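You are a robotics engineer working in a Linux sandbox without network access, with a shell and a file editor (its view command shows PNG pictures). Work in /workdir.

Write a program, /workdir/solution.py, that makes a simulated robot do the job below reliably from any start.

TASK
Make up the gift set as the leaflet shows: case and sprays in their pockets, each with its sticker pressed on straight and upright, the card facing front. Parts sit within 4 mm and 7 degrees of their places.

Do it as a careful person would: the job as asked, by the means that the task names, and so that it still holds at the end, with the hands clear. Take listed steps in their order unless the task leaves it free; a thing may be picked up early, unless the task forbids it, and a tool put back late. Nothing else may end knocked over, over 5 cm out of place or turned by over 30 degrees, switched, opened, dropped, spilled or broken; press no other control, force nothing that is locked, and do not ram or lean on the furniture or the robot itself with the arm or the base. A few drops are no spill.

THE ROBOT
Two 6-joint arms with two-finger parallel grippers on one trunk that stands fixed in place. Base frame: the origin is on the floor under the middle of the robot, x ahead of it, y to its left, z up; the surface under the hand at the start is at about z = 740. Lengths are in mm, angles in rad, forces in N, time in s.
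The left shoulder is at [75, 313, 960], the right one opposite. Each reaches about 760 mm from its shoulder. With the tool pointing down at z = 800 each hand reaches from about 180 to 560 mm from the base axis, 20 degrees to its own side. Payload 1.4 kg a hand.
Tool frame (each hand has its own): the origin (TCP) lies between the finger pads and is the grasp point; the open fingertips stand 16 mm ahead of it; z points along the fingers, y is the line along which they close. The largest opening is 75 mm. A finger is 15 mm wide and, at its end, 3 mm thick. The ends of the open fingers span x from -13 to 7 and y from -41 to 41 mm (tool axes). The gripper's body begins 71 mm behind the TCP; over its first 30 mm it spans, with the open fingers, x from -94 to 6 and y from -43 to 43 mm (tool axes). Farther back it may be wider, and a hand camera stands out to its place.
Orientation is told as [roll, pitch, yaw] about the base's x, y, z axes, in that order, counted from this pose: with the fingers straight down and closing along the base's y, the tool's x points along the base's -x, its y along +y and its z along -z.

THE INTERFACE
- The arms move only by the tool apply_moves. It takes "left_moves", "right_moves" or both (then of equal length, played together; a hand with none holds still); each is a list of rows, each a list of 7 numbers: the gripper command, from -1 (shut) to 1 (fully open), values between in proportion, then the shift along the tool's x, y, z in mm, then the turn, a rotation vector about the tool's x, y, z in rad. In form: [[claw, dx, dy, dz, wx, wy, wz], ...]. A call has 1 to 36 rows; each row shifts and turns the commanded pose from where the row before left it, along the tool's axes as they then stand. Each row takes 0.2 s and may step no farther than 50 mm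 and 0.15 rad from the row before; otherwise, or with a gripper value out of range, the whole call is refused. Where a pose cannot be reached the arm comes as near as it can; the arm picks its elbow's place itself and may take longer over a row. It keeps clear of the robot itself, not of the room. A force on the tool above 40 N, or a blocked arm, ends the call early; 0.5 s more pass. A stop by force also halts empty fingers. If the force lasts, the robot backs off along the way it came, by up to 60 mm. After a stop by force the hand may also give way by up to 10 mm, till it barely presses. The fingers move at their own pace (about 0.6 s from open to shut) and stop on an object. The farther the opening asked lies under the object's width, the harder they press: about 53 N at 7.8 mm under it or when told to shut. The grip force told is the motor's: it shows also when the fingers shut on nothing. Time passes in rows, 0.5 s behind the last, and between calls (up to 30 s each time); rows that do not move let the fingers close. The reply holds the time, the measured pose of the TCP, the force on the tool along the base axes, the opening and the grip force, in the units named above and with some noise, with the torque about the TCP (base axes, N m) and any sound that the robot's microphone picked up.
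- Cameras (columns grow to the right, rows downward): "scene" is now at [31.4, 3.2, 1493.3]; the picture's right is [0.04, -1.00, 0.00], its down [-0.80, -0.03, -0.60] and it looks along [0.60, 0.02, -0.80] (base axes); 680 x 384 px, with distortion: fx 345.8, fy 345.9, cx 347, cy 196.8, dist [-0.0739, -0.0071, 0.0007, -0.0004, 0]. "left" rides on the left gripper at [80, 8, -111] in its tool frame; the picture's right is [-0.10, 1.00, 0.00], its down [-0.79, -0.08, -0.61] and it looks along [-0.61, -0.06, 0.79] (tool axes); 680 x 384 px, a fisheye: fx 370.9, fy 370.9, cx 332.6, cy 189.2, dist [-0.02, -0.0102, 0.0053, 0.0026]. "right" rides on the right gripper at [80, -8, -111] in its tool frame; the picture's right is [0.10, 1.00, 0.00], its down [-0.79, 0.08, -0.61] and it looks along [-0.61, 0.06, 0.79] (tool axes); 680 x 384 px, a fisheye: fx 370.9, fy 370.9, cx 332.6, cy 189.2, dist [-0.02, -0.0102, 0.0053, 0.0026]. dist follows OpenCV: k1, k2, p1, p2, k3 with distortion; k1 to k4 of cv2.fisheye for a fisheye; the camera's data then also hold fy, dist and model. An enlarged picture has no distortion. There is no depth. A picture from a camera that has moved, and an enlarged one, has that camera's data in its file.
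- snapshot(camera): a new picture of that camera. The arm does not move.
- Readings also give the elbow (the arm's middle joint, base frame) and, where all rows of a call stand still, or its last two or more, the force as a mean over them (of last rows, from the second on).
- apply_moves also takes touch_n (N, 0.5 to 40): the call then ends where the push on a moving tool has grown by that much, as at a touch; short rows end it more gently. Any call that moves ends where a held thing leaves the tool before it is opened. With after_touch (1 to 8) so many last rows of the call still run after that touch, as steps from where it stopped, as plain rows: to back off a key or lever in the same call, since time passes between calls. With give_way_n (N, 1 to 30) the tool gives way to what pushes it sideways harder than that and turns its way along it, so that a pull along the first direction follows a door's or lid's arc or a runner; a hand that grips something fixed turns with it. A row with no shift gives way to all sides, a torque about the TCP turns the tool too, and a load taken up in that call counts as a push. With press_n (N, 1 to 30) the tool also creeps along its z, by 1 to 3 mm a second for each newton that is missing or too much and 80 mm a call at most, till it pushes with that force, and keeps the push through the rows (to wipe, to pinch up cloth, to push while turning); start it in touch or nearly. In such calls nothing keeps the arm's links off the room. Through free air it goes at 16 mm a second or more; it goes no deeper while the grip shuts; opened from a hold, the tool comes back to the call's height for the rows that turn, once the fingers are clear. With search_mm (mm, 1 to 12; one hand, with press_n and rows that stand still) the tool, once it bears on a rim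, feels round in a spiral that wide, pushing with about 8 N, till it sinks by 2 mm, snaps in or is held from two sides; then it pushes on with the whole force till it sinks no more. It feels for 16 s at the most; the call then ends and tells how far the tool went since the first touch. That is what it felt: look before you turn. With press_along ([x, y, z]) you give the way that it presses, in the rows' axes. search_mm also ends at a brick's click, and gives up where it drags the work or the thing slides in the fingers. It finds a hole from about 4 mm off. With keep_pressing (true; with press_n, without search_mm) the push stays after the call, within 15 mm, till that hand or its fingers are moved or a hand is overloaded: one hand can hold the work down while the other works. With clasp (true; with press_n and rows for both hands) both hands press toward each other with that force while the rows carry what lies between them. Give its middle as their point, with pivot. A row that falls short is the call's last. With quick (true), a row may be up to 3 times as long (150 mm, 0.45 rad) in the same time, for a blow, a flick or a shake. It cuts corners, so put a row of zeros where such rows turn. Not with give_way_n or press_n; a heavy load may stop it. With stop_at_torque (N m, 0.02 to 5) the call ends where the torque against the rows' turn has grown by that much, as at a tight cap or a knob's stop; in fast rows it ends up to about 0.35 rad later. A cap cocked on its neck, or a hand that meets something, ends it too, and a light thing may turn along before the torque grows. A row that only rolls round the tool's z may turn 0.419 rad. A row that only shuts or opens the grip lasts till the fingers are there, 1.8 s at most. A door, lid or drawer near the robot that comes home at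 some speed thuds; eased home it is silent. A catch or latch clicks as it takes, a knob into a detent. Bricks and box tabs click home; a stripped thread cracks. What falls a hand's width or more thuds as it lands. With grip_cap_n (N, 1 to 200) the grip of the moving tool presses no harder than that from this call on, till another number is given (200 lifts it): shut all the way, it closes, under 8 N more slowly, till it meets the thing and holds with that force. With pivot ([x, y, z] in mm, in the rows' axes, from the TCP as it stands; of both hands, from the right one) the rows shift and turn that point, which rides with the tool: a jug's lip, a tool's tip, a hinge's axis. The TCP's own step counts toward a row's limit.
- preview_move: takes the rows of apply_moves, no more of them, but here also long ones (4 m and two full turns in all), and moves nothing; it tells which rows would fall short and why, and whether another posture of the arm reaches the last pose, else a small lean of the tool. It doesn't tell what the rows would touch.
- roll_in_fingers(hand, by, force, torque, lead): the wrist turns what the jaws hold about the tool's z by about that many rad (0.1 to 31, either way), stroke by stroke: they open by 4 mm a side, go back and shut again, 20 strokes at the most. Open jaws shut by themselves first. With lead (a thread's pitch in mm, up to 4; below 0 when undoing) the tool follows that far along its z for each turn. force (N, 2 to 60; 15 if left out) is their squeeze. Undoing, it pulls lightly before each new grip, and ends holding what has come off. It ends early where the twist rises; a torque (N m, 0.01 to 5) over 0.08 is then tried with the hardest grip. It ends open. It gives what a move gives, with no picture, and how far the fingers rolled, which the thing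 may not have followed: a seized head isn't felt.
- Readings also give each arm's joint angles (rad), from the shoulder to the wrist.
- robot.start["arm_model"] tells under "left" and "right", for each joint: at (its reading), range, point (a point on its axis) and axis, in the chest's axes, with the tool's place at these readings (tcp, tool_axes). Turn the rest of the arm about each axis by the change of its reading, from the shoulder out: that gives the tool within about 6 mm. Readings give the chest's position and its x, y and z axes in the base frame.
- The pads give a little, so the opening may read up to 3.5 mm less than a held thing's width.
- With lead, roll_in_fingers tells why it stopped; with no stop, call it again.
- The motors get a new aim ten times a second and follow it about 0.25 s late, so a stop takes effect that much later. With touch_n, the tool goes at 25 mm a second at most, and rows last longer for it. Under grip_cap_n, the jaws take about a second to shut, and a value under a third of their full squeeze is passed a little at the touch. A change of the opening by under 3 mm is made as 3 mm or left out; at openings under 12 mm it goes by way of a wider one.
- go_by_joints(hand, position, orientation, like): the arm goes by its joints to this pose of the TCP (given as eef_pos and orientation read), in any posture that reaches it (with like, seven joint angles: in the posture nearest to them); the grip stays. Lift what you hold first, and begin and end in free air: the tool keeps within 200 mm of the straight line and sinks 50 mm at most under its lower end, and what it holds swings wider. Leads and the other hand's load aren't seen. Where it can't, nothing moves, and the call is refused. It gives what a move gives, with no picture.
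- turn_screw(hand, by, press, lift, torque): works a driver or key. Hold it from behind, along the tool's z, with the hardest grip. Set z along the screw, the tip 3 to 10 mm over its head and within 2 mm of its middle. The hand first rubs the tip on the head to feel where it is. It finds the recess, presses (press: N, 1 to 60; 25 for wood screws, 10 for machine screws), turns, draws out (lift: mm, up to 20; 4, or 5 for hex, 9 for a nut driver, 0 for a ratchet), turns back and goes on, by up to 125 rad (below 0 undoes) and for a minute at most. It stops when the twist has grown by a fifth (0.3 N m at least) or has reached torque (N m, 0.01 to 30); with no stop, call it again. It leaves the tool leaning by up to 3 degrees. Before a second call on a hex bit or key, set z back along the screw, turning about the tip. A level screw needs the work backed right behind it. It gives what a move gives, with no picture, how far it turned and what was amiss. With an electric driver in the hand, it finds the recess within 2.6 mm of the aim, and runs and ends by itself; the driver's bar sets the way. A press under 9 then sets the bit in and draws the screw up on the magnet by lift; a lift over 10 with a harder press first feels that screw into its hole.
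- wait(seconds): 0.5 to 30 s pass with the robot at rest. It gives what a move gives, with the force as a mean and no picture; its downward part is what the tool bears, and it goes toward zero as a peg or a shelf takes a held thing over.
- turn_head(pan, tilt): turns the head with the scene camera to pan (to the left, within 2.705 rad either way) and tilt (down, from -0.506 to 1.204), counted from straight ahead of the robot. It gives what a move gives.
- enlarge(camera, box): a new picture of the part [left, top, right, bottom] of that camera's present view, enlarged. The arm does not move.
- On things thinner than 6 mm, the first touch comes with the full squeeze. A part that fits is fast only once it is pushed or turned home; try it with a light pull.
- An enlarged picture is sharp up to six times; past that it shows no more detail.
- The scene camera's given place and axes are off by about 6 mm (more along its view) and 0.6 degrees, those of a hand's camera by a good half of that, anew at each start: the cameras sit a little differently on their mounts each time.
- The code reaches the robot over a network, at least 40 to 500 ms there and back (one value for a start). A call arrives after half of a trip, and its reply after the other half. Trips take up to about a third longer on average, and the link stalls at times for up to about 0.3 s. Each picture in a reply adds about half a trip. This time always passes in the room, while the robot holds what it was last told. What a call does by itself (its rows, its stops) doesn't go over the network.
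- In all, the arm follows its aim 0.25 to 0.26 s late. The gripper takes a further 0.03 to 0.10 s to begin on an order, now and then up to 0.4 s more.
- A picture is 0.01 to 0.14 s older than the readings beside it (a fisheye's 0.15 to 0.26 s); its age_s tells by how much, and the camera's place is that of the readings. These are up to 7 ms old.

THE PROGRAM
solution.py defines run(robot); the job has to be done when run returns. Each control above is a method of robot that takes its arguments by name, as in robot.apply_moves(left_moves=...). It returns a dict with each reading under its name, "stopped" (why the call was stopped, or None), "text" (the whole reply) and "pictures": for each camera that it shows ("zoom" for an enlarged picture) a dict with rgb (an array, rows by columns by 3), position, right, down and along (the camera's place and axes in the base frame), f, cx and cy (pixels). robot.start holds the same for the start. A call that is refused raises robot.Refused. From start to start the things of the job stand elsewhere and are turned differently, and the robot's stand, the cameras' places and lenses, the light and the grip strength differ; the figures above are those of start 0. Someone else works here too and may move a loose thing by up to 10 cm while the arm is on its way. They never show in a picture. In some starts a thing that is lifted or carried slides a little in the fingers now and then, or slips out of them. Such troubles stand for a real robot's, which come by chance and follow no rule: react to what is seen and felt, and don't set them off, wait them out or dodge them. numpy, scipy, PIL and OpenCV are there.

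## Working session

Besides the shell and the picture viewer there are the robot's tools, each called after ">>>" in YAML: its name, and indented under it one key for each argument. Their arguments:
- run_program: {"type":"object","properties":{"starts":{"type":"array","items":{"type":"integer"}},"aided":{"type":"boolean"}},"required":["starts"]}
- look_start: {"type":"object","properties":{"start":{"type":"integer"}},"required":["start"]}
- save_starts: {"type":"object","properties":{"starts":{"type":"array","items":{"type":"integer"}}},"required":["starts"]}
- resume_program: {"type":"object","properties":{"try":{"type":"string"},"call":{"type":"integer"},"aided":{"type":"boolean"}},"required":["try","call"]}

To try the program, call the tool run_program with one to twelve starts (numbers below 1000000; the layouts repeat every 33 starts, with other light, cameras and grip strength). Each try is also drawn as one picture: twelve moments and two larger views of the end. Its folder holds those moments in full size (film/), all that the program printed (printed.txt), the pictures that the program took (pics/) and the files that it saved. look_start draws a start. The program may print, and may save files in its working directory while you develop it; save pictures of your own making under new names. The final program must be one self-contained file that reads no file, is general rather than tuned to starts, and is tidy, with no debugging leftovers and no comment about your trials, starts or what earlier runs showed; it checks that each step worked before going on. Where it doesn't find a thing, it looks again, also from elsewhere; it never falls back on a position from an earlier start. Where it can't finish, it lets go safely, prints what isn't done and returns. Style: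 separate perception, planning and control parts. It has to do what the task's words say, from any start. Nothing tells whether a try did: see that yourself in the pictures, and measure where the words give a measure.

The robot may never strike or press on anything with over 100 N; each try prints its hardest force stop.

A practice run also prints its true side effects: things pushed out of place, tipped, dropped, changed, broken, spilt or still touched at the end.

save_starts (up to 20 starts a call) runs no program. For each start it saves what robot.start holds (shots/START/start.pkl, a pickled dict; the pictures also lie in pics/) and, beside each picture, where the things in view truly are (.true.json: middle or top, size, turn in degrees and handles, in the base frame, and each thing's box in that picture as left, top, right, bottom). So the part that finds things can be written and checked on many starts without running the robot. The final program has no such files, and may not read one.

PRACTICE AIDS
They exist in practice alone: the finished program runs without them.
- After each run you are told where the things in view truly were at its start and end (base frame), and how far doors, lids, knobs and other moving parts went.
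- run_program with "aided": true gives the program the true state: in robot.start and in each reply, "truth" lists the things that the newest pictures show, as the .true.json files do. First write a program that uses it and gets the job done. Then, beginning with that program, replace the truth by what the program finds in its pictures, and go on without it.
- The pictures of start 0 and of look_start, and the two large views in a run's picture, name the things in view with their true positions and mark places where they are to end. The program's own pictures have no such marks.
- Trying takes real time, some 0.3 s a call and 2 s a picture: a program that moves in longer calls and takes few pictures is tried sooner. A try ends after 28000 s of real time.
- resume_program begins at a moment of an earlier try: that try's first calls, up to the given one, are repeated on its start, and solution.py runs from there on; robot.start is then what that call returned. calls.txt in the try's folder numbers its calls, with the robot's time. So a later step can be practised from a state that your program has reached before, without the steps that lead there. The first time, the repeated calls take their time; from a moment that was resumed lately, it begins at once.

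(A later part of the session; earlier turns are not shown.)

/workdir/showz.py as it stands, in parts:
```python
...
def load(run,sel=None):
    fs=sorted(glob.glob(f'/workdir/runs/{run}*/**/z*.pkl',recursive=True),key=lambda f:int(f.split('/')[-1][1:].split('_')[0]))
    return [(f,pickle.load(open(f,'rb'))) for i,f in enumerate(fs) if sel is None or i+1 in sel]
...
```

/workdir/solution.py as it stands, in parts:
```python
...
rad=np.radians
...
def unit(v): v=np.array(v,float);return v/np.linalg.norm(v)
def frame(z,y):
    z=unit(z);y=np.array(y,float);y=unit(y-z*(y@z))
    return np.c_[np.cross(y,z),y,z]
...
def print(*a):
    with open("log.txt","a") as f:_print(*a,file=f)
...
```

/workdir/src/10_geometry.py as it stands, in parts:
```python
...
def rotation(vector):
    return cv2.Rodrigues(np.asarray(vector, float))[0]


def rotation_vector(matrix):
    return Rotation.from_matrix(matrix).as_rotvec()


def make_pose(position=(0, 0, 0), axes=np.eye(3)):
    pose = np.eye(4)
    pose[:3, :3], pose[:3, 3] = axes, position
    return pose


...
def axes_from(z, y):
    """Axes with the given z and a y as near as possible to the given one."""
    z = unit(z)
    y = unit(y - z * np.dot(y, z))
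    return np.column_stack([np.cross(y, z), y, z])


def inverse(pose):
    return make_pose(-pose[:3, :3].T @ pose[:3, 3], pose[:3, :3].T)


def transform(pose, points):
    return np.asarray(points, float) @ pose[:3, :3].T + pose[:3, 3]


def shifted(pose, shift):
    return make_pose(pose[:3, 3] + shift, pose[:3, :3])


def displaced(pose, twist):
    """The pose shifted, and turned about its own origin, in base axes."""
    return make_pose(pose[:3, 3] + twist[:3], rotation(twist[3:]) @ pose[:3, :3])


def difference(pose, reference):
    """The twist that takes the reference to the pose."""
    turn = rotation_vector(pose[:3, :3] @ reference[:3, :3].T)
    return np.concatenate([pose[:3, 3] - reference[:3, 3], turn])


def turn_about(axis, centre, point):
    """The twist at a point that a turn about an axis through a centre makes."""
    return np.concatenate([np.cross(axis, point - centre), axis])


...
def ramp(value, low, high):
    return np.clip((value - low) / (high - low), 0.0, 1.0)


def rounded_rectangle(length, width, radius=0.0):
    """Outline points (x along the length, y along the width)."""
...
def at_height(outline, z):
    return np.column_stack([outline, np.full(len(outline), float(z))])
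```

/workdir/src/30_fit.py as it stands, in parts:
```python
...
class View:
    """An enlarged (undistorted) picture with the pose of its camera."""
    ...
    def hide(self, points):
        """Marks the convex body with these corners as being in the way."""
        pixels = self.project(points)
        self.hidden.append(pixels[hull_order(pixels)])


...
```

```bash
cd /workdir
cat > src/20_models.py <<'E'
# ---------------------------------------------------------------------------
# What is known beforehand: the shapes of the gripper and of the things (mm)
# ---------------------------------------------------------------------------

FULL_OPENING = 75.0
TIP = 16.0
# Cross sections of a finger in the tool frame: z, x from, x to, thickness.
FINGER = [(16.0, -4.7, 5.0, 1.4), (11.8, -10.3, 7.8, 1.6), (-14.8, -29.1, 7.9, 6.3),
          (-50.3, -63.8, 8.6, 20.5), (-72.0, -94.0, 8.6, 23.0)]

MAT_Z = 748.0
BOX_Z = 772.0
LINER_Z = 814.3


def finger_sections(gap, side):
    return [np.array([[x, side * (gap / 2 + y), z] for x in (back, front) for y in (0, thickness)])
            for z, back, front, thickness in FINGER]


def gripper_bodies(gap):
    """The gripper as convex bodies in the tool frame."""
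    bodies = [np.array([[x, y, z] for x in (-94, 9) for y in (-41, 41) for z in (-66, -90)], float)]
    for side in (-1, 1):
        sections = finger_sections(gap, side)
        bodies += [np.vstack(sections[:3]), np.vstack(sections[2:])]
    return bodies


E
cat > src/50_arm.py <<'E'
# ---------------------------------------------------------------------------
# Control: kinematics, what the readings miss, and moving an arm
# ---------------------------------------------------------------------------

class Trouble(Exception):
    """A step did not work."""


class Chain:
    """The kinematics of one arm."""

    USED = [0, 1, 3, 4, 5, 6]
    POSTURES = [[0.0, 0.7, 1.7, 0.7, 1.57, 0.0], [0.4, 1.0, 1.5, 0.0, 1.57, 1.5], [0.4, 1.0, 1.5, 0.0, 1.57, -1.5]]
    LEAST_ELBOW = 0.35

    def __init__(self, model, chest):
        self.home = np.array(model["at"])[self.USED]
        self.low, self.high = np.array(model["range"])[self.USED].T
        self.low[2] = max(self.low[2], self.LEAST_ELBOW)
        self.points = np.array(model["point"])[self.USED] + chest
        self.axes = np.array([unit(axis) for axis in np.array(model["axis"])[self.USED]])
        axes = Rotation.from_matrix(np.array(model["tool_axes"]).T).as_matrix()
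        self.tool = make_pose(np.array(model["tcp"]) + chest, axes)

    def frames(self, joints):
        """The tool's pose, and a point and the direction of each joint's axis."""
        turned, shift = np.eye(3), np.zeros(3)
        points, axes = np.empty((6, 3)), np.empty((6, 3))
        for i, angle in enumerate(joints - self.home):
            points[i], axes[i] = turned @ self.points[i] + shift, turned @ self.axes[i]
            turned = turned @ rotation(self.axes[i] * angle)
            shift = points[i] - turned @ self.points[i]
        return make_pose(shift, turned) @ self.tool, points, axes

    def pose(self, joints):
        return self.frames(joints)[0]

    def jacobian(self, joints, point=None):
        pose, points, axes = self.frames(joints)
        return np.vstack([np.cross(axes, (pose[:3, 3] if point is None else point) - points).T, axes.T])

    def follow(self, pose, joints, rounds=40):
        """The joint angles for a pose, found from nearby ones, and the miss in mm."""
        weights = np.array([1, 1, 1, 200, 200, 200.0])
        for _ in range(rounds):
            now, points, axes = self.frames(joints)
            turn = cv2.Rodrigues(pose[:3, :3] @ now[:3, :3].T)[0].ravel()
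            miss = np.concatenate([pose[:3, 3] - now[:3, 3], turn]) * weights
            if norm(miss) < 0.03:
                break
            jacobian = np.vstack([np.cross(axes, now[:3, 3] - points).T, axes.T]) * weights[:, None]
            step = np.linalg.solve(jacobian.T @ jacobian + 25 * np.eye(6), jacobian.T @ miss)
            joints = np.clip(joints + step * min(1, 0.4 / np.abs(step).max()), self.low, self.high)
        return joints, norm(miss)

    def solve(self, pose):
        """The joint angles for a pose, or None if it is out of reach."""
        for posture in self.POSTURES:
            joints, miss = self.follow(pose, np.array(posture), 25)
            if miss < 0.5:
                return joints
        return None

    def leeway(self, joints):
        return min((joints - self.low).min(), (self.high - joints).min())

    def loads(self, joints):
        """The torque of the arm's own weight on each joint, less its usual value (N m)."""
        pose, points, axes = self.frames(joints)
        places = np.vstack([points[2:], transform(pose, [-35, 0, -85])])
        masses = np.array([1.3, 0.65, 0.4, 0.4, 0.7])
        torques = [axes[i] @ np.cross(masses[max(i - 1, 0):] @ (places[max(i - 1, 0):] - points[i]), -Z)
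                   for i in range(6)]
        return np.array(torques) * 0.00981 - [0, 9.0, 5.8, 0.8, 0, 0]


class Calibration:
    """A Kalman filter for how the true arm differs from its readings: by an offset, a play
    and a sag in each joint, a rest that changes as the joint moves, and a shift of the whole."""

    OFFSET, PLAY, SAG, REST, SHIFT = slice(0, 6), slice(6, 12), slice(12, 18), slice(18, 24), slice(24, 27)
    USUAL_PLAY = np.array([5.0, 1.0, 1.0, 2.5, 2.7, 5.0]) * 1e-3
    REST_SPREAD = np.array([2.5, 2.0, 2.5, 4.0, 4.0, 4.0]) * 1e-3

    def __init__(self, chain):
        self.chain = chain
        self.state = np.zeros(27)
        self.state[self.PLAY] = self.USUAL_PLAY
        self.state[self.SAG] = np.array([0, 0.7, 0.7, 7, 7, 0]) * 1e-3
        spread = np.concatenate([np.array([15, 15, 15, 32, 32, 32, 2, 0.7, 0.7, 1.5, 1, 3, 0.1, 0.7, 1.5, 4, 8, 0.1]) * 1e-3,
                                 self.REST_SPREAD, [9.0, 7.0, 1.0]])
        self.covariance = np.diag(spread ** 2)
        self.flank = np.zeros(6)

    def moved(self, change):
        self.flank = np.clip(self.flank + change / np.maximum(self.state[self.PLAY], 1e-3), -1, 1)
        kept = np.ones(27)
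        kept[self.REST] = np.exp(-np.maximum(np.abs(change) - 0.001, 0) / 0.4)
        self.state *= kept
        self.covariance *= np.outer(kept, kept)
        self.covariance[self.REST, self.REST] += np.diag((1 - kept[self.REST] ** 2) * self.REST_SPREAD ** 2)

    def effects(self, joints, flank):
        """The matrix that turns the state into joint errors."""
        return np.hstack([np.eye(6), -np.diag(flank), np.diag(self.chain.loads(joints)), np.eye(6), np.zeros((6, 3))])

    def true_joints(self, joints):
        return joints + self.effects(joints, self.flank) @ self.state

    def pose(self, joints):
        return shifted(self.chain.pose(self.true_joints(joints)), self.state[self.SHIFT])

    def joints_for(self, pose, joints):
        """The readings at which the tool truly has the pose, coming from the given ones."""
        now = self.true_joints(joints)
        pose = shifted(pose, -self.state[self.SHIFT])
        goal, miss = self.chain.follow(pose, now)
        if miss > 3:
            goal = self.chain.solve(pose)
        if goal is None:
            raise Trouble("a pose is out of reach")
        flank = np.where(np.abs(goal - now) > 0.0015, np.sign(goal - now), self.flank)
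        return goal - self.effects(goal, flank) @ self.state

    def sensitivity(self, joints, point):
        """How the state moves the hand, as a twist about the point."""
        point = point - self.state[self.SHIFT]
        matrix = self.chain.jacobian(self.true_joints(joints), point) @ self.effects(joints, self.flank)
        matrix[:3, self.SHIFT] = np.eye(3)
        return matrix

    def doubt(self, joints, point):
        """The covariance of the hand's pose, as a twist about the point."""
        matrix = self.sensitivity(joints, point)
        return matrix @ self.covariance @ matrix.T + np.diag([0.2] * 3 + [0.002] * 3) ** 2

    def correct(self, joints, point, twist, covariance):
        """Takes in a fit that began from `doubt` and found the hand off by this twist."""
        doubt = self.doubt(joints, point)
        gain = self.covariance @ self.sensitivity(joints, point).T @ np.linalg.inv(doubt)
        self.state += gain @ twist
        self.covariance -= gain @ (doubt - covariance) @ gain.T


class Arm:
    """Moves one arm to true poses, allowing for the friction in its joints."""

    DEAD_BAND = np.array([3, 24, 3, 3, 8, 6]) * 1e-3
    MOST_LEAD = np.array([25, 50, 60, 60, 35, 30]) * 1e-3

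    def __init__(self, robot, side):
        self.robot, self.side = robot, side
        self.sign = 1 if side == "left" else -1
        self.chain = Chain(robot.start["arm_model"][side], np.array(robot.start["chest position"]))
        self.calibration = Calibration(self.chain)
        self.joints = None
        self.note(robot.start)
        self.claw = 1.0
        self.forget_aim()

    def note(self, reply):
        """Takes the readings out of a reply."""
        axes = Rotation.from_euler("xyz", reply[self.side + "_orientation"]).as_matrix() @ TOOL_DOWN
        self.read_pose = make_pose(reply[self.side + "_eef_pos"], axes)
        angles = np.array(reply[self.side + "_joint angles"])[Chain.USED]
        joints = self.chain.follow(self.read_pose, angles, 3)[0]
        if self.joints is not None:
            self.calibration.moved(joints - self.joints)
        self.joints = joints
        self.gap = reply[self.side + "_finger_gap"]
        self.force = np.array(reply[self.side + "_ft_force"])

    def forget_aim(self):
        self.aim = self.joints.copy()
        self.heading = np.zeros(6)
        self.moving_lead = np.zeros(6)

    @property
    def pose(self):
        return self.calibration.pose(self.joints)

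    def send(self, aims, **options):
        """Plays joint aims, one a row. Returns why the robot stopped early, or None."""
        for first in range(0, len(aims), 36):
            before, rows = self.chain.pose(self.aim), []
            for aim in aims[first:first + 36]:
                pose = self.chain.pose(aim)
                step = inverse(before) @ pose
                rows.append([self.claw, *step[:3, 3].tolist(), *rotation_vector(step[:3, :3]).tolist()])
                before = pose
            start = self.joints
            reply = self.robot.apply_moves(**{self.side + "_moves": rows}, **options)
            self.note(reply)
            if reply["stopped"] or "press_n" in options:
                self.forget_aim()
                return reply["stopped"]
            self.aim = aim
            moved = np.abs(self.joints - start) > 0.0025
            self.heading[moved] = np.sign(self.joints - start)[moved]
            self.moving_lead[moved] = (self.aim - self.joints)[moved]
        return None

    def lead_for(self, change):
        """How far each joint's aim must lie beyond its goal to overcome the friction."""
        lead = self.aim - self.joints
        way = np.where(np.abs(change) > 0.001, np.sign(change), 0)
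        needed = self.moving_lead + (way - self.heading) * self.DEAD_BAND / 2
        lead = np.where(way * (needed - lead) > 0, needed, lead)
        return np.clip(lead, -self.MOST_LEAD, self.MOST_LEAD)

    def eased(self, path, speed):
        """Aims along a path (a function from 0 to 1) that begins and ends gently; speed in mm a row."""
        count = 1
        while True:
            shares = np.arange(1, count + 1) / count
            aims = [path(share) for share in 0.6 * shares + 0.2 * (1 - np.cos(np.pi * shares))]
            poses = [self.chain.pose(aim) for aim in [self.aim] + aims]
            steps = np.array([difference(b, a) for a, b in zip(poses, poses[1:])])
            excess = max(norm(steps[1:, :3], axis=1).max(initial=0) / speed, norm(steps[0, :3]) / (speed + 12),
                         norm(steps[:, 3:], axis=1).max() / 0.14)
            if excess <= 1 or count > 200:
                return aims
            count = max(count + 1, int(count * excess))

    def swing(self, pose, speed=32.0):
        """Goes to a pose by the joints."""
        start, goal = self.aim, self.calibration.joints_for(pose, self.joints)
        goal = np.clip(goal + np.sign(goal - self.joints) * self.DEAD_BAND / 2, self.chain.low, self.chain.high)
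        return self.send(self.eased(lambda share: start + (goal - start) * share, speed))

    def move(self, pose, speed=20.0, **options):
        """Goes to a pose in a straight line."""
        goal = self.calibration.joints_for(pose, self.joints)
        start, begin = self.joints, self.chain.pose(self.joints)
        twist = difference(self.chain.pose(goal), begin)
        lead = self.lead_for(goal - start)

        def path(share):
            joints = self.chain.follow(displaced(begin, twist * share), start + (goal - start) * share, 6)[0]
            return np.clip(joints + lead, self.chain.low, self.chain.high)

        return self.send(self.eased(path, speed), **options)

    def nudge(self, pose):
        """One correction toward a near pose. The sticky shoulder is left out of small ones."""
        change = self.calibration.joints_for(pose, self.joints) - self.joints
        if abs(change[1]) < 0.008:
            jacobian = self.chain.jacobian(self.joints) * np.array([1, 1, 1, 60, 60, 60])[:, None]
            change = np.insert(np.linalg.lstsq(np.delete(jacobian, 1, 1), jacobian @ change, rcond=None)[0], 1, 0)
        start = self.aim
        goal = np.clip(self.joints + 0.8 * change + self.lead_for(change), self.chain.low, self.chain.high)
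        return self.send(self.eased(lambda share: start + (goal - start) * share, 10.0))

    def miss(self, pose, tolerance):
        """The distance from a pose as a share of the tolerance (mm along x, y, z)."""
        twist = difference(pose, self.pose)
        return max(norm(twist[:3] / tolerance), norm(twist[3:]) / rad(1.5), abs(twist[5]) / rad(0.7))

    def settle(self, pose, tolerance=(0.8, 0.8, 1.2), tries=8):
        """Corrects the pose till it is within the tolerance. Returns whether it is."""
        for _ in range(tries):
            if self.miss(pose, tolerance) <= 1 or self.nudge(pose):
                break
        return self.miss(pose, tolerance) <= 1

    def glide(self, pose, stride=10.0):
        """A straight line in short stretches, each begun from where the arm has truly got to."""
        begin = self.pose
        twist = difference(pose, begin)
        count = int(np.ceil(max(norm(twist[:3]), 60 * norm(twist[3:])) / stride))
        for done in range(1, count + 1):
            stopped = self.move(displaced(begin, twist * done / count), speed=6.0)
            if stopped:
                return stopped
        return None

    def grip(self, opening, force=200.0):
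        """Sets the fingers' opening in mm, and the most they may press."""
        self.claw = float(np.clip(2 * opening / FULL_OPENING - 1, -1, 1))
        return self.send([self.aim] * 3, grip_cap_n=force)


E
cat > src/40_cameras.py <<'E'
# ---------------------------------------------------------------------------
# Perception: the cameras
# ---------------------------------------------------------------------------

def picture_pose(picture):
    axes = np.column_stack([picture["right"], picture["down"], picture["along"]])
    return make_pose(picture["position"], Rotation.from_matrix(axes).as_matrix())


class Lens:
    """Tells which part of a camera's picture to enlarge."""

    def __init__(self, picture):
        self.size = np.array(np.shape(picture["rgb"])[1::-1])
        self.focal = np.array([picture["f"], picture.get("fy", picture["f"])])
        self.centre = np.array([picture["cx"], picture["cy"]])
        self.bend = picture.get("dist", [0, 0])[:2]
        self.fisheye = picture.get("model") == "fisheye"

    def pixels(self, slopes):
        slope = norm(slopes, axis=-1, keepdims=True) + 1e-9
        radius = np.arctan(slope) if self.fisheye else np.minimum(slope, 1.4)
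        radius = radius * (1 + self.bend[0] * radius ** 2 + self.bend[1] * radius ** 4)
        return slopes / slope * radius * self.focal + self.centre

    def window(self, camera, points, margin):
        """A box whose enlargement shows the points with a margin (mm) around them."""
        local = transform(inverse(camera), points)
        depth = np.maximum(local[:, 2:], 30.0)
        low = np.clip(((local[:, :2] - margin) / depth).min(0), -1.15, 1.0)
        high = np.clip(((local[:, :2] + margin) / depth).max(0), low + 0.12, 1.15)
        if self.fisheye:
            middle, half = (low + high) / 2, (high - low).max() / 2
            middle[1] = np.clip(middle[1], -0.45, 0.45)
            half = np.array([half, min(half, 0.52 - abs(middle[1]))])
            low, high = middle - half, middle + half
        low, high = self.pixels(np.array([low, high]))
        low = np.clip(low, 0, self.size - 20)
        return [int(value) for value in (*low, *np.clip(high, low + 12, self.size))]


def darker_inside(inside, outside):
    return ramp(outside.sum(-1) / (inside.sum(-1) + 10), 1.15, 1.5)


class HandCamera:
    """The camera on a hand. Its pictures are placed by the hand's calibrated pose."""

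    def __init__(self, robot, arm):
        self.robot, self.arm = robot, arm
        picture = robot.start["pictures"][arm.side]
        self.lens = Lens(picture)
        self.mount = inverse(arm.read_pose) @ picture_pose(picture)

    @property
    def pose(self):
        return self.arm.pose @ self.mount

    def look(self, points, margin=15.0):
        """A picture of these points, taken with the arm at rest."""
        for _ in range(3):
            before = self.arm.read_pose[:3, 3]
            reply = self.robot.enlarge(camera=self.arm.side, box=self.lens.window(self.pose, points, margin))
            self.arm.note(reply)
            if norm(self.arm.read_pose[:3, 3] - before) < 0.6:
                break
            self.arm.note(self.robot.wait(seconds=0.5))
        view = View(reply["pictures"]["zoom"], self.pose)
        for body in gripper_bodies(self.arm.gap):
            view.hide(transform(self.arm.pose, body))
        return view

    def find_mount(self):
        """Finds how the camera sits on the hand, from the outline of the open fingers."""
        fingers = [finger_sections(self.arm.gap, side) for side in (-1, 1)]
        view = self.look(transform(self.arm.pose, np.vstack([finger[0] for finger in fingers])), 35.0)
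        view.pose, view.hidden = self.mount, []
        view.hide(np.array([[x, y, -35] for x in (-90, 12) for y in (-90, 90)], float))
        pieces = [Piece(np.vstack(part), darker_inside, True) for finger in fingers for part in (finger[:3], finger[2:4])]
        freedom = [np.concatenate([axis * 4.0, [0, 0, 0]]) for axis in (X, Y, Z)]
        freedom += [turn_about(axis * 0.004, view.eye, np.zeros(3)) for axis in (X, Y, Z)]
        fit = fit_outline([view], pieces, np.eye(4), freedom, 1.0)
        if fit.support > 0.5:
            self.mount = inverse(fit.pose) @ self.mount
        return fit.support > 0.5

    def fit_landmark(self, view, pieces, pose, least_support=0.6):
        """Corrects the arm's calibration by a thing whose pose is known. Returns whether it could."""
        arm, origin = self.arm, pose[:3, 3]
        fit = fit_outline([view], pieces, pose, np.linalg.cholesky(arm.calibration.doubt(arm.joints, origin)).T * 1.3)
        if fit.support < least_support or fit.seen < 0.2:
            return False
        arm.calibration.correct(arm.joints, origin, -difference(fit.pose, pose), fit.covariance)
        view.pose = self.pose
        return True


class HeadCamera:
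    """The camera on the head."""

    def __init__(self, robot):
        self.robot = robot
        self.lens = Lens(robot.start["pictures"]["scene"])
        self.turn(0.0, 0.95)

    def turn(self, pan, tilt):
        self.robot.turn_head(pan=pan, tilt=tilt)
        self.robot.wait(seconds=0.5)
        self.pose = picture_pose(self.robot.snapshot(camera="scene")["pictures"]["scene"])

    def look(self, points, margin=15.0):
        reply = self.robot.enlarge(camera="scene", box=self.lens.window(self.pose, points, margin))
        return View(reply["pictures"]["zoom"], self.pose)


E
cat > dev.py <<'E'
# ---- dev hooks (not part of the final program)
import pickle,os,time,sys
np.set_printoptions(precision=2,suppress=True,linewidth=200)
class Dev: n=0;calls=0;t=0;robot=None;tag=''
def log(*a):
    with open('log.txt','a') as f: print('[%d %.0fs]'%(Dev.calls,Dev.t),*a,file=f)
def fmt(T): return '%s rpy%s'%(T[:3,3].round(1),np.degrees(Rotation.from_matrix(T[:3,:3]).as_euler('xyz')).round(1))
def tw(e): return '%s %sdeg'%(e[:3].round(1),np.degrees(e[3:]).round(1))
class Spy:
    def __init__(s,r): s._r=r;s.start=r.start;s.Refused=r.Refused;Dev.robot=s;s.truth={}
    def __getattr__(s,k):
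        def f(**kw):
            Dev.calls+=1;r=getattr(s._r,k)(**kw);Dev.t=r.get('time_s',Dev.t);s.last=r
            for t in r.get('truth') or []: s.truth[t['name']]=t
            if r.get('stopped'): log('STOPPED',k,r['stopped'])
            extra=[l for l in r['text'].split('\n') if not l.startswith(('left','right','chest','head pan','time_s')) and 'times; it has' not in l and l!='taken']
            if extra: log('TEXT',extra)
            return r
        return f
_vi=View.__init__
def _view_init(s,p,pose):
    _vi(s,p,pose);Dev.n+=1;s.n=Dev.n
    cv2.imwrite('v%03d.png'%Dev.n,np.asarray(p['rgb'])[...,::-1])
    fr=sys._getframe(2);log('view',Dev.n,fr.f_code.co_name,Dev.tag)
    pickle.dump(dict(f=p['f'],cx=p['cx'],cy=p['cy'],pose=pose,truth=dict(Dev.robot.truth)),open('v%03d.pkl'%Dev.n,'wb'))
View.__init__=_view_init
_fo=fit_outline
def fit_outline(views,pieces,pose,freedom,spacing=2.0):
    F=_fo(views,pieces,pose,freedom,spacing);Dev.k=getattr(Dev,'k',0)+1
    log(' fit',Dev.k,sys._getframe(1).f_code.co_name,'v',[v.n for v in views],'sup %.2f seen %.2f'%(F.support,F.seen),'d',tw(difference(F.pose,pose)),'->',fmt(F.pose))
    pickle.dump(dict(views=[(v.n,v.pose,v.hidden) for v in views],pieces=[(p.corners,getattr(p.test,'__name__',''),p.solid) for p in pieces],pose=pose,freedom=freedom,spacing=spacing,fit=tuple(F)),open('f%03d.pkl'%Dev.k,'wb'))
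    return F
class _P(pickle.Pickler):
    def persistent_id(s,o): return 'robot' if isinstance(o,Spy) else ('G:'+o.__name__ if (isinstance(o,type) or callable(o)) and getattr(o,'__name__',None) in globals() and globals()[o.__name__] is o and getattr(o,'__module__','')==__name__ else None)
class _U(pickle.Unpickler):
    def persistent_load(s,i): return Dev.robot if i=='robot' else globals()[i[2:]]
def checkpoint(name,obj):
    _P(open('cp_%s.pkl'%name,'wb')).dump((Dev.calls,obj));log('CHECKPOINT',name,'call',Dev.calls)
def restore(run,name):
    Dev.calls,obj=_U(open('/workdir/runs/%s/cp_%s.pkl'%(run,name),'rb')).load();return obj
E
cat > exp.py <<'E'
def warmth(c): return np.log((c[...,0]+10)/(c[...,2]+10))
def rim(i,o): return ramp(i[...,2]/(o[...,2]+5),1.25,1.6)*ramp(warmth(i),.5,.35)*(.55+.45*ramp(warmth(o)-warmth(i),.05,.2))
def slot(i,o): return .5*ramp(o[...,2]/(i[...,2]+5),1.0,1.15)*ramp(warmth(i),.45,.3)
BOX=[Piece(at_height(rounded_rectangle(154,232),0),rim),Piece(at_height(rounded_rectangle(4,163)+[62.5,0],-1),slot)]
B0=make_pose([500,5,772]);BP=transform(B0,BOX[0].corners)
def down(p,yaw=0,pitch=0): return make_pose(p,rotation(Z*rad(yaw))@rotation(-Y*rad(pitch))@TOOL_DOWN)
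def pinch(p,th): return make_pose(p,axes_from([np.cos(rad(th)),0,-np.sin(rad(th))],-Z))
def run(robot):
    robot=Spy(robot);L=Arm(robot,'left');R=Arm(robot,'right');CL=HandCamera(robot,L);CR=HandCamera(robot,R);H=HeadCamera(robot)
    for a,c in ((L,CL),(R,CR)):
        a.swing(down([250,a.sign*430,900]));log('mount',c.find_mount())
        for P in (down([400,a.sign*130,920],-a.sign*35),down([420,a.sign*40,880],0,20)):
            a.swing(P);c.fit_landmark(c.look(BP,20),BOX,B0);log(a.calibration.state[:6]*1000)
        for P in (down([450,a.sign*20,850],0,25),down([455,a.sign*24,846],0,25),down([452,a.sign*20,830],0,25),down([440,-a.sign*70,850],0,35)):
            a.move(P);log('moved',tw(difference(a.pose,P)));n=Dev.calls;ok=a.settle(P);log('settled',ok,Dev.calls-n,tw(difference(a.pose,P)))
            c.fit_landmark(c.look(BP,10),BOX,B0)
        a.move(down([430,a.sign*20,900],0,25))
        a.swing(down([300,a.sign*350,920]))
    checkpoint('cal',(L,R,CL,CR,H))
E
cat > build.sh <<'E'
cd /workdir; cat src/*.py dev.py exp.py > solution.py; python3 -m py_compile solution.py
E
sh build.sh
```

```text
(no output)
```

>>> run_program:
  starts: [9]
  aided: true

```text
start 9: the program crashed; ended at 5 s after 5 calls; force stops 0; side effects: none; picture: runs/008_start9/film.png
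truly, at the start (base frame, mm): yellow mask case middle [490.0, 192.0, 759.0], turned -88.0 degrees; pink pocket spray middle [499.0, 347.0, 765.0], turned -95.0 degrees; blue pocket spray middle [496.0, 269.0, 765.0], turned -86.0 degrees; navy sticker middle [556.0, -260.0, 814.0], turned -90.0 degrees; green sticker middle [543.0, -320.0, 814.0], turned -90.0 degrees; orange sticker middle [543.0, -200.0, 814.0], turned -90.0 degrees; yellow greeting card middle [628.0, 290.0, 811.0], turned -90.0 degrees; pen pot middle [-15.0, 630.0, 799.0], turned 180.0 degrees; sticker peel block middle [572.0, -260.0, 781.0], turned -90.0 degrees
truly, at the end (base frame, mm): yellow mask case middle [490.0, 192.0, 759.0], turned -88.0 degrees; pink pocket spray middle [499.0, 347.0, 765.0], turned -95.0 degrees; blue pocket spray middle [496.0, 269.0, 765.0], turned -86.0 degrees; navy sticker middle [556.0, -260.0, 814.0], turned -90.0 degrees; green sticker middle [543.0, -320.0, 814.0], turned -90.0 degrees; orange sticker middle [543.0, -200.0, 814.0], turned -90.0 degrees; yellow greeting card middle [628.0, 290.0, 811.0], turned -90.0 degrees; pen pot middle [-15.0, 630.0, 799.0], turned 180.0 degrees; sticker peel block middle [572.0, -260.0, 781.0], turned -90.0 degrees
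Traceback (most recent call last):
  File "solution.py", line 755, in run
    a.swing(down([250,a.sign*430,900]));log('mount',c.find_mount())
                                                    ~~~~~~~~~~~~^^
  File "solution.py", line 383, in find_mount
    view = self.look(transform(self.arm.pose, np.vstack([finger[0] for finger in fingers])), 35.0)
  File "solution.py", line 371, in look
    self.arm.note(reply)
    ~~~~~~~~~~~~~^^^^^^^
  File "solution.py", line 585, in note
    axes = Rotation.from_euler("xyz", reply[self.side + "_orientation"]).as_matrix() @ TOOL_DOWN
                                      ~~~~~^^^^^^^^^^^^^^^^^^^^^^^^^^^^
KeyError: 'left_orientation'
```

```bash
cd /workdir; cut -c1-150 runs/008*/log.txt | grep -v "] view"; tail -3 runs/008*/calls.txt
```

```text
3 2.7 s snapshot
4 4.7 s apply_moves
5 4.8 s enlargecut: 'runs/008*/log.txt': No such file or directory
```

```bash
cd /workdir; ls; cat build.sh; wc -l src/*.py dev.py exp.py
```

```text
__pycache__
build.sh
cal.pkl
calposes.py
dev.py
devlib.py
exp.py
fit0.py
gen_cal.py
home0.py
kin.py
mont.py
pics
runs
shots
showz.py
solution.py
src
start0
t1.py
t10.py
t2.py
t3.py
t4.py
t5.py
t6.py
t7.py
t8.py
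t9.py
viz.py
cd /workdir; cat src/*.py dev.py exp.py > solution.py; python3 -m py_compile solution.py
    8 src/00_head.py
   95 src/10_geometry.py
   29 src/20_models.py
  175 src/30_fit.py
  115 src/40_cameras.py
  282 src/50_arm.py
   40 dev.py
   19 exp.py
  763 total
```

```bash
cd /workdir; cat src/00_head.py src/10_geometry.py src/20_models.py src/30_fit.py
```

```text
"""Makes up the gift set: case and sprays into their pockets, stickers on, card into its slot."""

from collections import namedtuple

import cv2
import numpy as np
from scipy.spatial.transform import Rotation

# ---------------------------------------------------------------------------
# Geometry: poses are 4 x 4 matrices, twists are (shift in mm, turn in rad)
# ---------------------------------------------------------------------------

X, Y, Z = np.eye(3)
TOOL_DOWN = np.diag([-1.0, 1.0, -1.0])
norm = np.linalg.norm
rad = np.radians


def unit(vector):
    vector = np.asarray(vector, float)
    return vector / norm(vector)


def rotation(vector):
    return cv2.Rodrigues(np.asarray(vector, float))[0]


def rotation_vector(matrix):
    return Rotation.from_matrix(matrix).as_rotvec()


def make_pose(position=(0, 0, 0), axes=np.eye(3)):
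    pose = np.eye(4)
    pose[:3, :3], pose[:3, 3] = axes, position
    return pose


def flat_pose(position, yaw):
    return make_pose(position, rotation(Z * yaw))


def axes_from(z, y):
    """Axes with the given z and a y as near as possible to the given one."""
    z = unit(z)
    y = unit(y - z * np.dot(y, z))
    return np.column_stack([np.cross(y, z), y, z])


def inverse(pose):
    return make_pose(-pose[:3, :3].T @ pose[:3, 3], pose[:3, :3].T)


def transform(pose, points):
    return np.asarray(points, float) @ pose[:3, :3].T + pose[:3, 3]


def shifted(pose, shift):
    return make_pose(pose[:3, 3] + shift, pose[:3, :3])


def displaced(pose, twist):
    """The pose shifted, and turned about its own origin, in base axes."""
    return make_pose(pose[:3, 3] + twist[:3], rotation(twist[3:]) @ pose[:3, :3])


def difference(pose, reference):
    """The twist that takes the reference to the pose."""
    turn = rotation_vector(pose[:3, :3] @ reference[:3, :3].T)
    return np.concatenate([pose[:3, 3] - reference[:3, 3], turn])


def turn_about(axis, centre, point):
    """The twist at a point that a turn about an axis through a centre makes."""
    return np.concatenate([np.cross(axis, point - centre), axis])


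def yaw_of(pose):
    return np.arctan2(pose[1, 0], pose[0, 0])


def wrapped(angle):
    return (angle + np.pi) % (2 * np.pi) - np.pi


def ramp(value, low, high):
    return np.clip((value - low) / (high - low), 0.0, 1.0)


def rounded_rectangle(length, width, radius=0.0):
    """Outline points (x along the length, y along the width)."""
    arc = np.linspace(0, np.pi / 2, 6) if radius else np.array([np.pi / 4])
    points = []
    for quarter, signs in enumerate([(1, 1), (-1, 1), (-1, -1), (1, -1)]):
        angles = arc + quarter * np.pi / 2
        corner = np.array(signs) * [length / 2 - radius, width / 2 - radius]
        points.append(corner + radius * np.column_stack([np.cos(angles), np.sin(angles)]))
    return np.vstack(points)


def at_height(outline, z):
    return np.column_stack([outline, np.full(len(outline), float(z))])


# ---------------------------------------------------------------------------
# What is known beforehand: the shapes of the gripper and of the things (mm)
# ---------------------------------------------------------------------------

FULL_OPENING = 75.0
TIP = 16.0
# Cross sections of a finger in the tool frame: z, x from, x to, thickness.
FINGER = [(16.0, -4.7, 5.0, 1.4), (11.8, -10.3, 7.8, 1.6), (-14.8, -29.1, 7.9, 6.3),
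          (-50.3, -63.8, 8.6, 20.5), (-72.0, -94.0, 8.6, 23.0)]

MAT_Z = 748.0
BOX_Z = 772.0
LINER_Z = 814.3


def finger_sections(gap, side):
    return [np.array([[x, side * (gap / 2 + y), z] for x in (back, front) for y in (0, thickness)])
            for z, back, front, thickness in FINGER]


def gripper_bodies(gap):
    """The gripper as convex bodies in the tool frame."""
    bodies = [np.array([[x, y, z] for x in (-94, 9) for y in (-41, 41) for z in (-66, -90)], float)]
    for side in (-1, 1):
        sections = finger_sections(gap, side)
        bodies += [np.vstack(sections[:3]), np.vstack(sections[2:])]
    return bodies


# ---------------------------------------------------------------------------
# Perception: pictures, and fitting a known outline to them
# ---------------------------------------------------------------------------

class View:
    """An enlarged (undistorted) picture with the pose of its camera."""

    def __init__(self, picture, pose):
        self.rgb = cv2.GaussianBlur(np.asarray(picture["rgb"], np.float32), (0, 0), 0.7)
        self.f = float(picture["f"])
        self.centre = np.array([picture["cx"], picture["cy"]], float)
        self.pose = pose
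        self.hidden = []

    @property
    def eye(self):
        return self.pose[:3, 3]

    def project(self, points):
        local = (np.asarray(points, float) - self.eye) @ self.pose[:3, :3]
        return local[..., :2] / np.maximum(local[..., 2:], 1.0) * self.f + self.centre

    def on_level(self, pixels, z):
        """Where the rays through these pixels meet the height z."""
        flat = (np.asarray(pixels, float) - self.centre) / self.f
        rays = np.concatenate([flat, np.ones_like(flat[..., :1])], -1) @ self.pose[:3, :3].T
        return self.eye + rays * (z - self.eye[2]) / rays[..., 2:]

    def colours(self, pixels):
        pixels = np.asarray(pixels, np.float32)
        grid = pixels if pixels.ndim == 3 else pixels[None]
        found = cv2.remap(self.rgb, grid, None, cv2.INTER_LINEAR, borderMode=cv2.BORDER_REPLICATE)
        return found.reshape(pixels.shape[:-1] + (3,))

    def shows(self, pixels, margin=2):
        """Which pixels lie in the picture and outside all that is known to be in the way."""
        size = np.array(self.rgb.shape[1::-1])
        seen = np.all((pixels >= margin) & (pixels < size - margin), -1)
        for outline in self.hidden:
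            seen &= ~within(outline, pixels, 2.0)
        return seen

    def hide(self, points):
        """Marks the convex body with these corners as being in the way."""
        pixels = self.project(points)
        self.hidden.append(pixels[hull_order(pixels)])


def hull_order(pixels):
    return cv2.convexHull(pixels.astype(np.float32), returnPoints=False).ravel()


def outward_normals(polygon):
    along = np.roll(polygon, -1, 0) - polygon
    return np.column_stack([along[:, 1], -along[:, 0]]) / (norm(along, axis=1)[:, None] + 1e-9)


def within(polygon, pixels, margin=0.0):
    normals = outward_normals(polygon)
    return np.all(pixels @ normals.T - np.sum(polygon * normals, 1) < margin, -1)


Piece = namedtuple("Piece", "corners test solid", defaults=(False,))
Piece.__doc__ = """A convex part of a thing, with a test of the colours on both sides of its outline.
A solid piece hides the outlines of the other pieces."""

Fit = namedtuple("Fit", "pose support seen covariance")
Fit.__doc__ = """A fitted pose, the share of the seen outline that lies on edges, and the share seen."""


def outline_samples(view, pieces, pose, spacing):
    """Points on each piece's outline as seen from the view, with their normals in the picture."""
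    shapes = []
    for piece in pieces:
        corners = transform(pose, piece.corners)
        pixels = view.project(corners)
        order = hull_order(pixels)
        shapes.append((corners[order], pixels[order]))
    samples = []
    for index, (corners, polygon) in enumerate(shapes):
        sides = np.roll(corners, -1, 0) - corners
        lengths = norm(sides, axis=1) + 1e-9
        ends = np.cumsum(lengths)
        places = np.arange(spacing / 2, ends[-1], spacing)
        side = np.searchsorted(ends, places)
        points = corners[side] + sides[side] * (1 - (ends[side] - places) / lengths[side])[:, None]
        pixels = view.project(points)
        free = np.ones(len(points), bool)
        for other, piece in enumerate(pieces):
            if piece.solid and other != index:
                free &= ~within(shapes[other][1], pixels, 1.0)
        samples.append((points[free], outward_normals(polygon)[side][free]))
    return samples


def edge_candidates(view, pixels, normals, reach, test, count=4):
    """For each pixel the best edges along its normal: their offsets and strengths."""
    steps = np.arange(-reach - 2, reach + 3, dtype=float)
    lines = pixels[:, None] + steps[None, :, None] * normals[:, None]
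    colours = view.colours(lines)
    slope = norm(colours[:, 2:] - colours[:, :-2], axis=2)
    before, here, after = slope[:, :-2], slope[:, 1:-1], slope[:, 2:]
    contrast = here / (colours[:, 2:-2].sum(2) + 60.0)
    strength = contrast ** 2 / (contrast ** 2 + 0.02 ** 2) * test(colours[:, :-4], colours[:, 4:])
    strength *= (here >= before) & (here > after) & view.shows(lines[:, 2:-2])
    offsets = steps[2:-2] + 0.5 * (before - after) / np.minimum(before - 2 * here + after, -1e-6)
    best = np.argsort(-strength, axis=1)[:, :count]
    return np.take_along_axis(offsets, best, 1).clip(-2 * reach, 2 * reach), np.take_along_axis(strength, best, 1)


def pixel_jacobian(view, points, normals, origin):
    """How far each point moves along its normal, in pixels, for a twist about the origin."""
    axes = view.pose[:3, :3]
    local = (points - view.eye) @ axes
    depth = np.maximum(local[:, 2:], 1.0)
    pull = np.column_stack([normals, -np.sum(normals * local[:, :2] / depth, 1)]) * view.f / depth @ axes.T
    return np.hstack([pull, np.cross(points - origin, pull)])


def match_edges(jacobian, offsets, strengths, state, starts, widths):
    """Slides an outline onto edge candidates from several starts, and keeps the best result.

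    `state` is the present deviation from the expected pose in standard deviations;
    the starts and the result are steps from there."""
    steps = starts.copy()
    weight = min(1.0, 60.0 / len(offsets))
    for width in widths:
        misses = offsets[None] - (steps @ jacobian.T)[:, :, None]
        likeness = strengths[None] * np.exp(-0.5 * (misses / width) ** 2)
        shares = likeness / (likeness.sum(2, keepdims=True) + 0.15)
        scale = weight / (0.6 * width) ** 2
        information = np.einsum("hn,ni,nj->hij", shares.sum(2) * scale, jacobian, jacobian, optimize=True)
        information += np.eye(len(state))
        pull = ((shares * offsets[None]).sum(2) * scale) @ jacobian - state
        steps = np.linalg.solve(information, pull[..., None])[..., 0]
    misses = offsets[None] - (steps @ jacobian.T)[:, :, None]
    hits = (strengths[None] * np.exp(-0.5 * (misses / widths[-1]) ** 2)).max(2)
    best = np.argmax(2.0 * weight * hits.sum(1) - 0.5 * ((steps + state) ** 2).sum(1))
    return steps[best], hits[best], information[best]


def fit_outline(views, pieces, pose, freedom, spacing=2.0):
    """Fits a thing's pose to pictures. The rows of `freedom` are the twists, one
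    standard deviation each, by which it may differ from the expected pose."""
    freedom = np.asarray(freedom, float)
    expected, state = pose, np.zeros(len(freedom))
    random = np.random.default_rng(0)
    for stage, (limit, tries) in enumerate([(150, 48), (14, 12), (5, 1), (4, 1)]):
        found, total = [], 0
        for view in views:
            for piece, (points, normals) in zip(pieces, outline_samples(view, pieces, pose, spacing)):
                seen = view.shows(view.project(points))
                total += len(points)
                if seen.any():
                    points, normals = points[seen], normals[seen]
                    moves = pixel_jacobian(view, points, normals, pose[:3, 3]) @ freedom.T
                    found.append((view, piece, points, normals, moves))
        if sum(len(entry[2]) for entry in found) < 12:
            return Fit(expected, 0.0, 0.0, freedom.T @ freedom)
        jacobian = np.vstack([entry[4] for entry in found])
        spread = np.percentile(norm(jacobian, axis=1), 80)
        reach = int(np.clip(3 * spread, 4, limit))
        candidates = [edge_candidates(view, view.project(points), normals, reach, piece.test, 6 if reach > 20 else 3)
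                      for view, piece, points, normals, _ in found]
        offsets, strengths = (np.vstack(part) for part in zip(*candidates))
        starts = random.normal(size=(tries, len(state))) * min(1.2, reach / (2.5 * spread))
        starts[0] = 0
        widths = np.geomspace(max(reach / 5, 1.2), 1.0 if stage else max(1.2, reach / 30), 8)
        step, hits, information = match_edges(jacobian, offsets, strengths, state, starts, widths)
        state = state + step
        pose = displaced(expected, state @ freedom)
    covariance = freedom.T @ np.linalg.solve(information, freedom)
    return Fit(pose, float(np.mean(hits > 0.25)), len(hits) / total, covariance)
```

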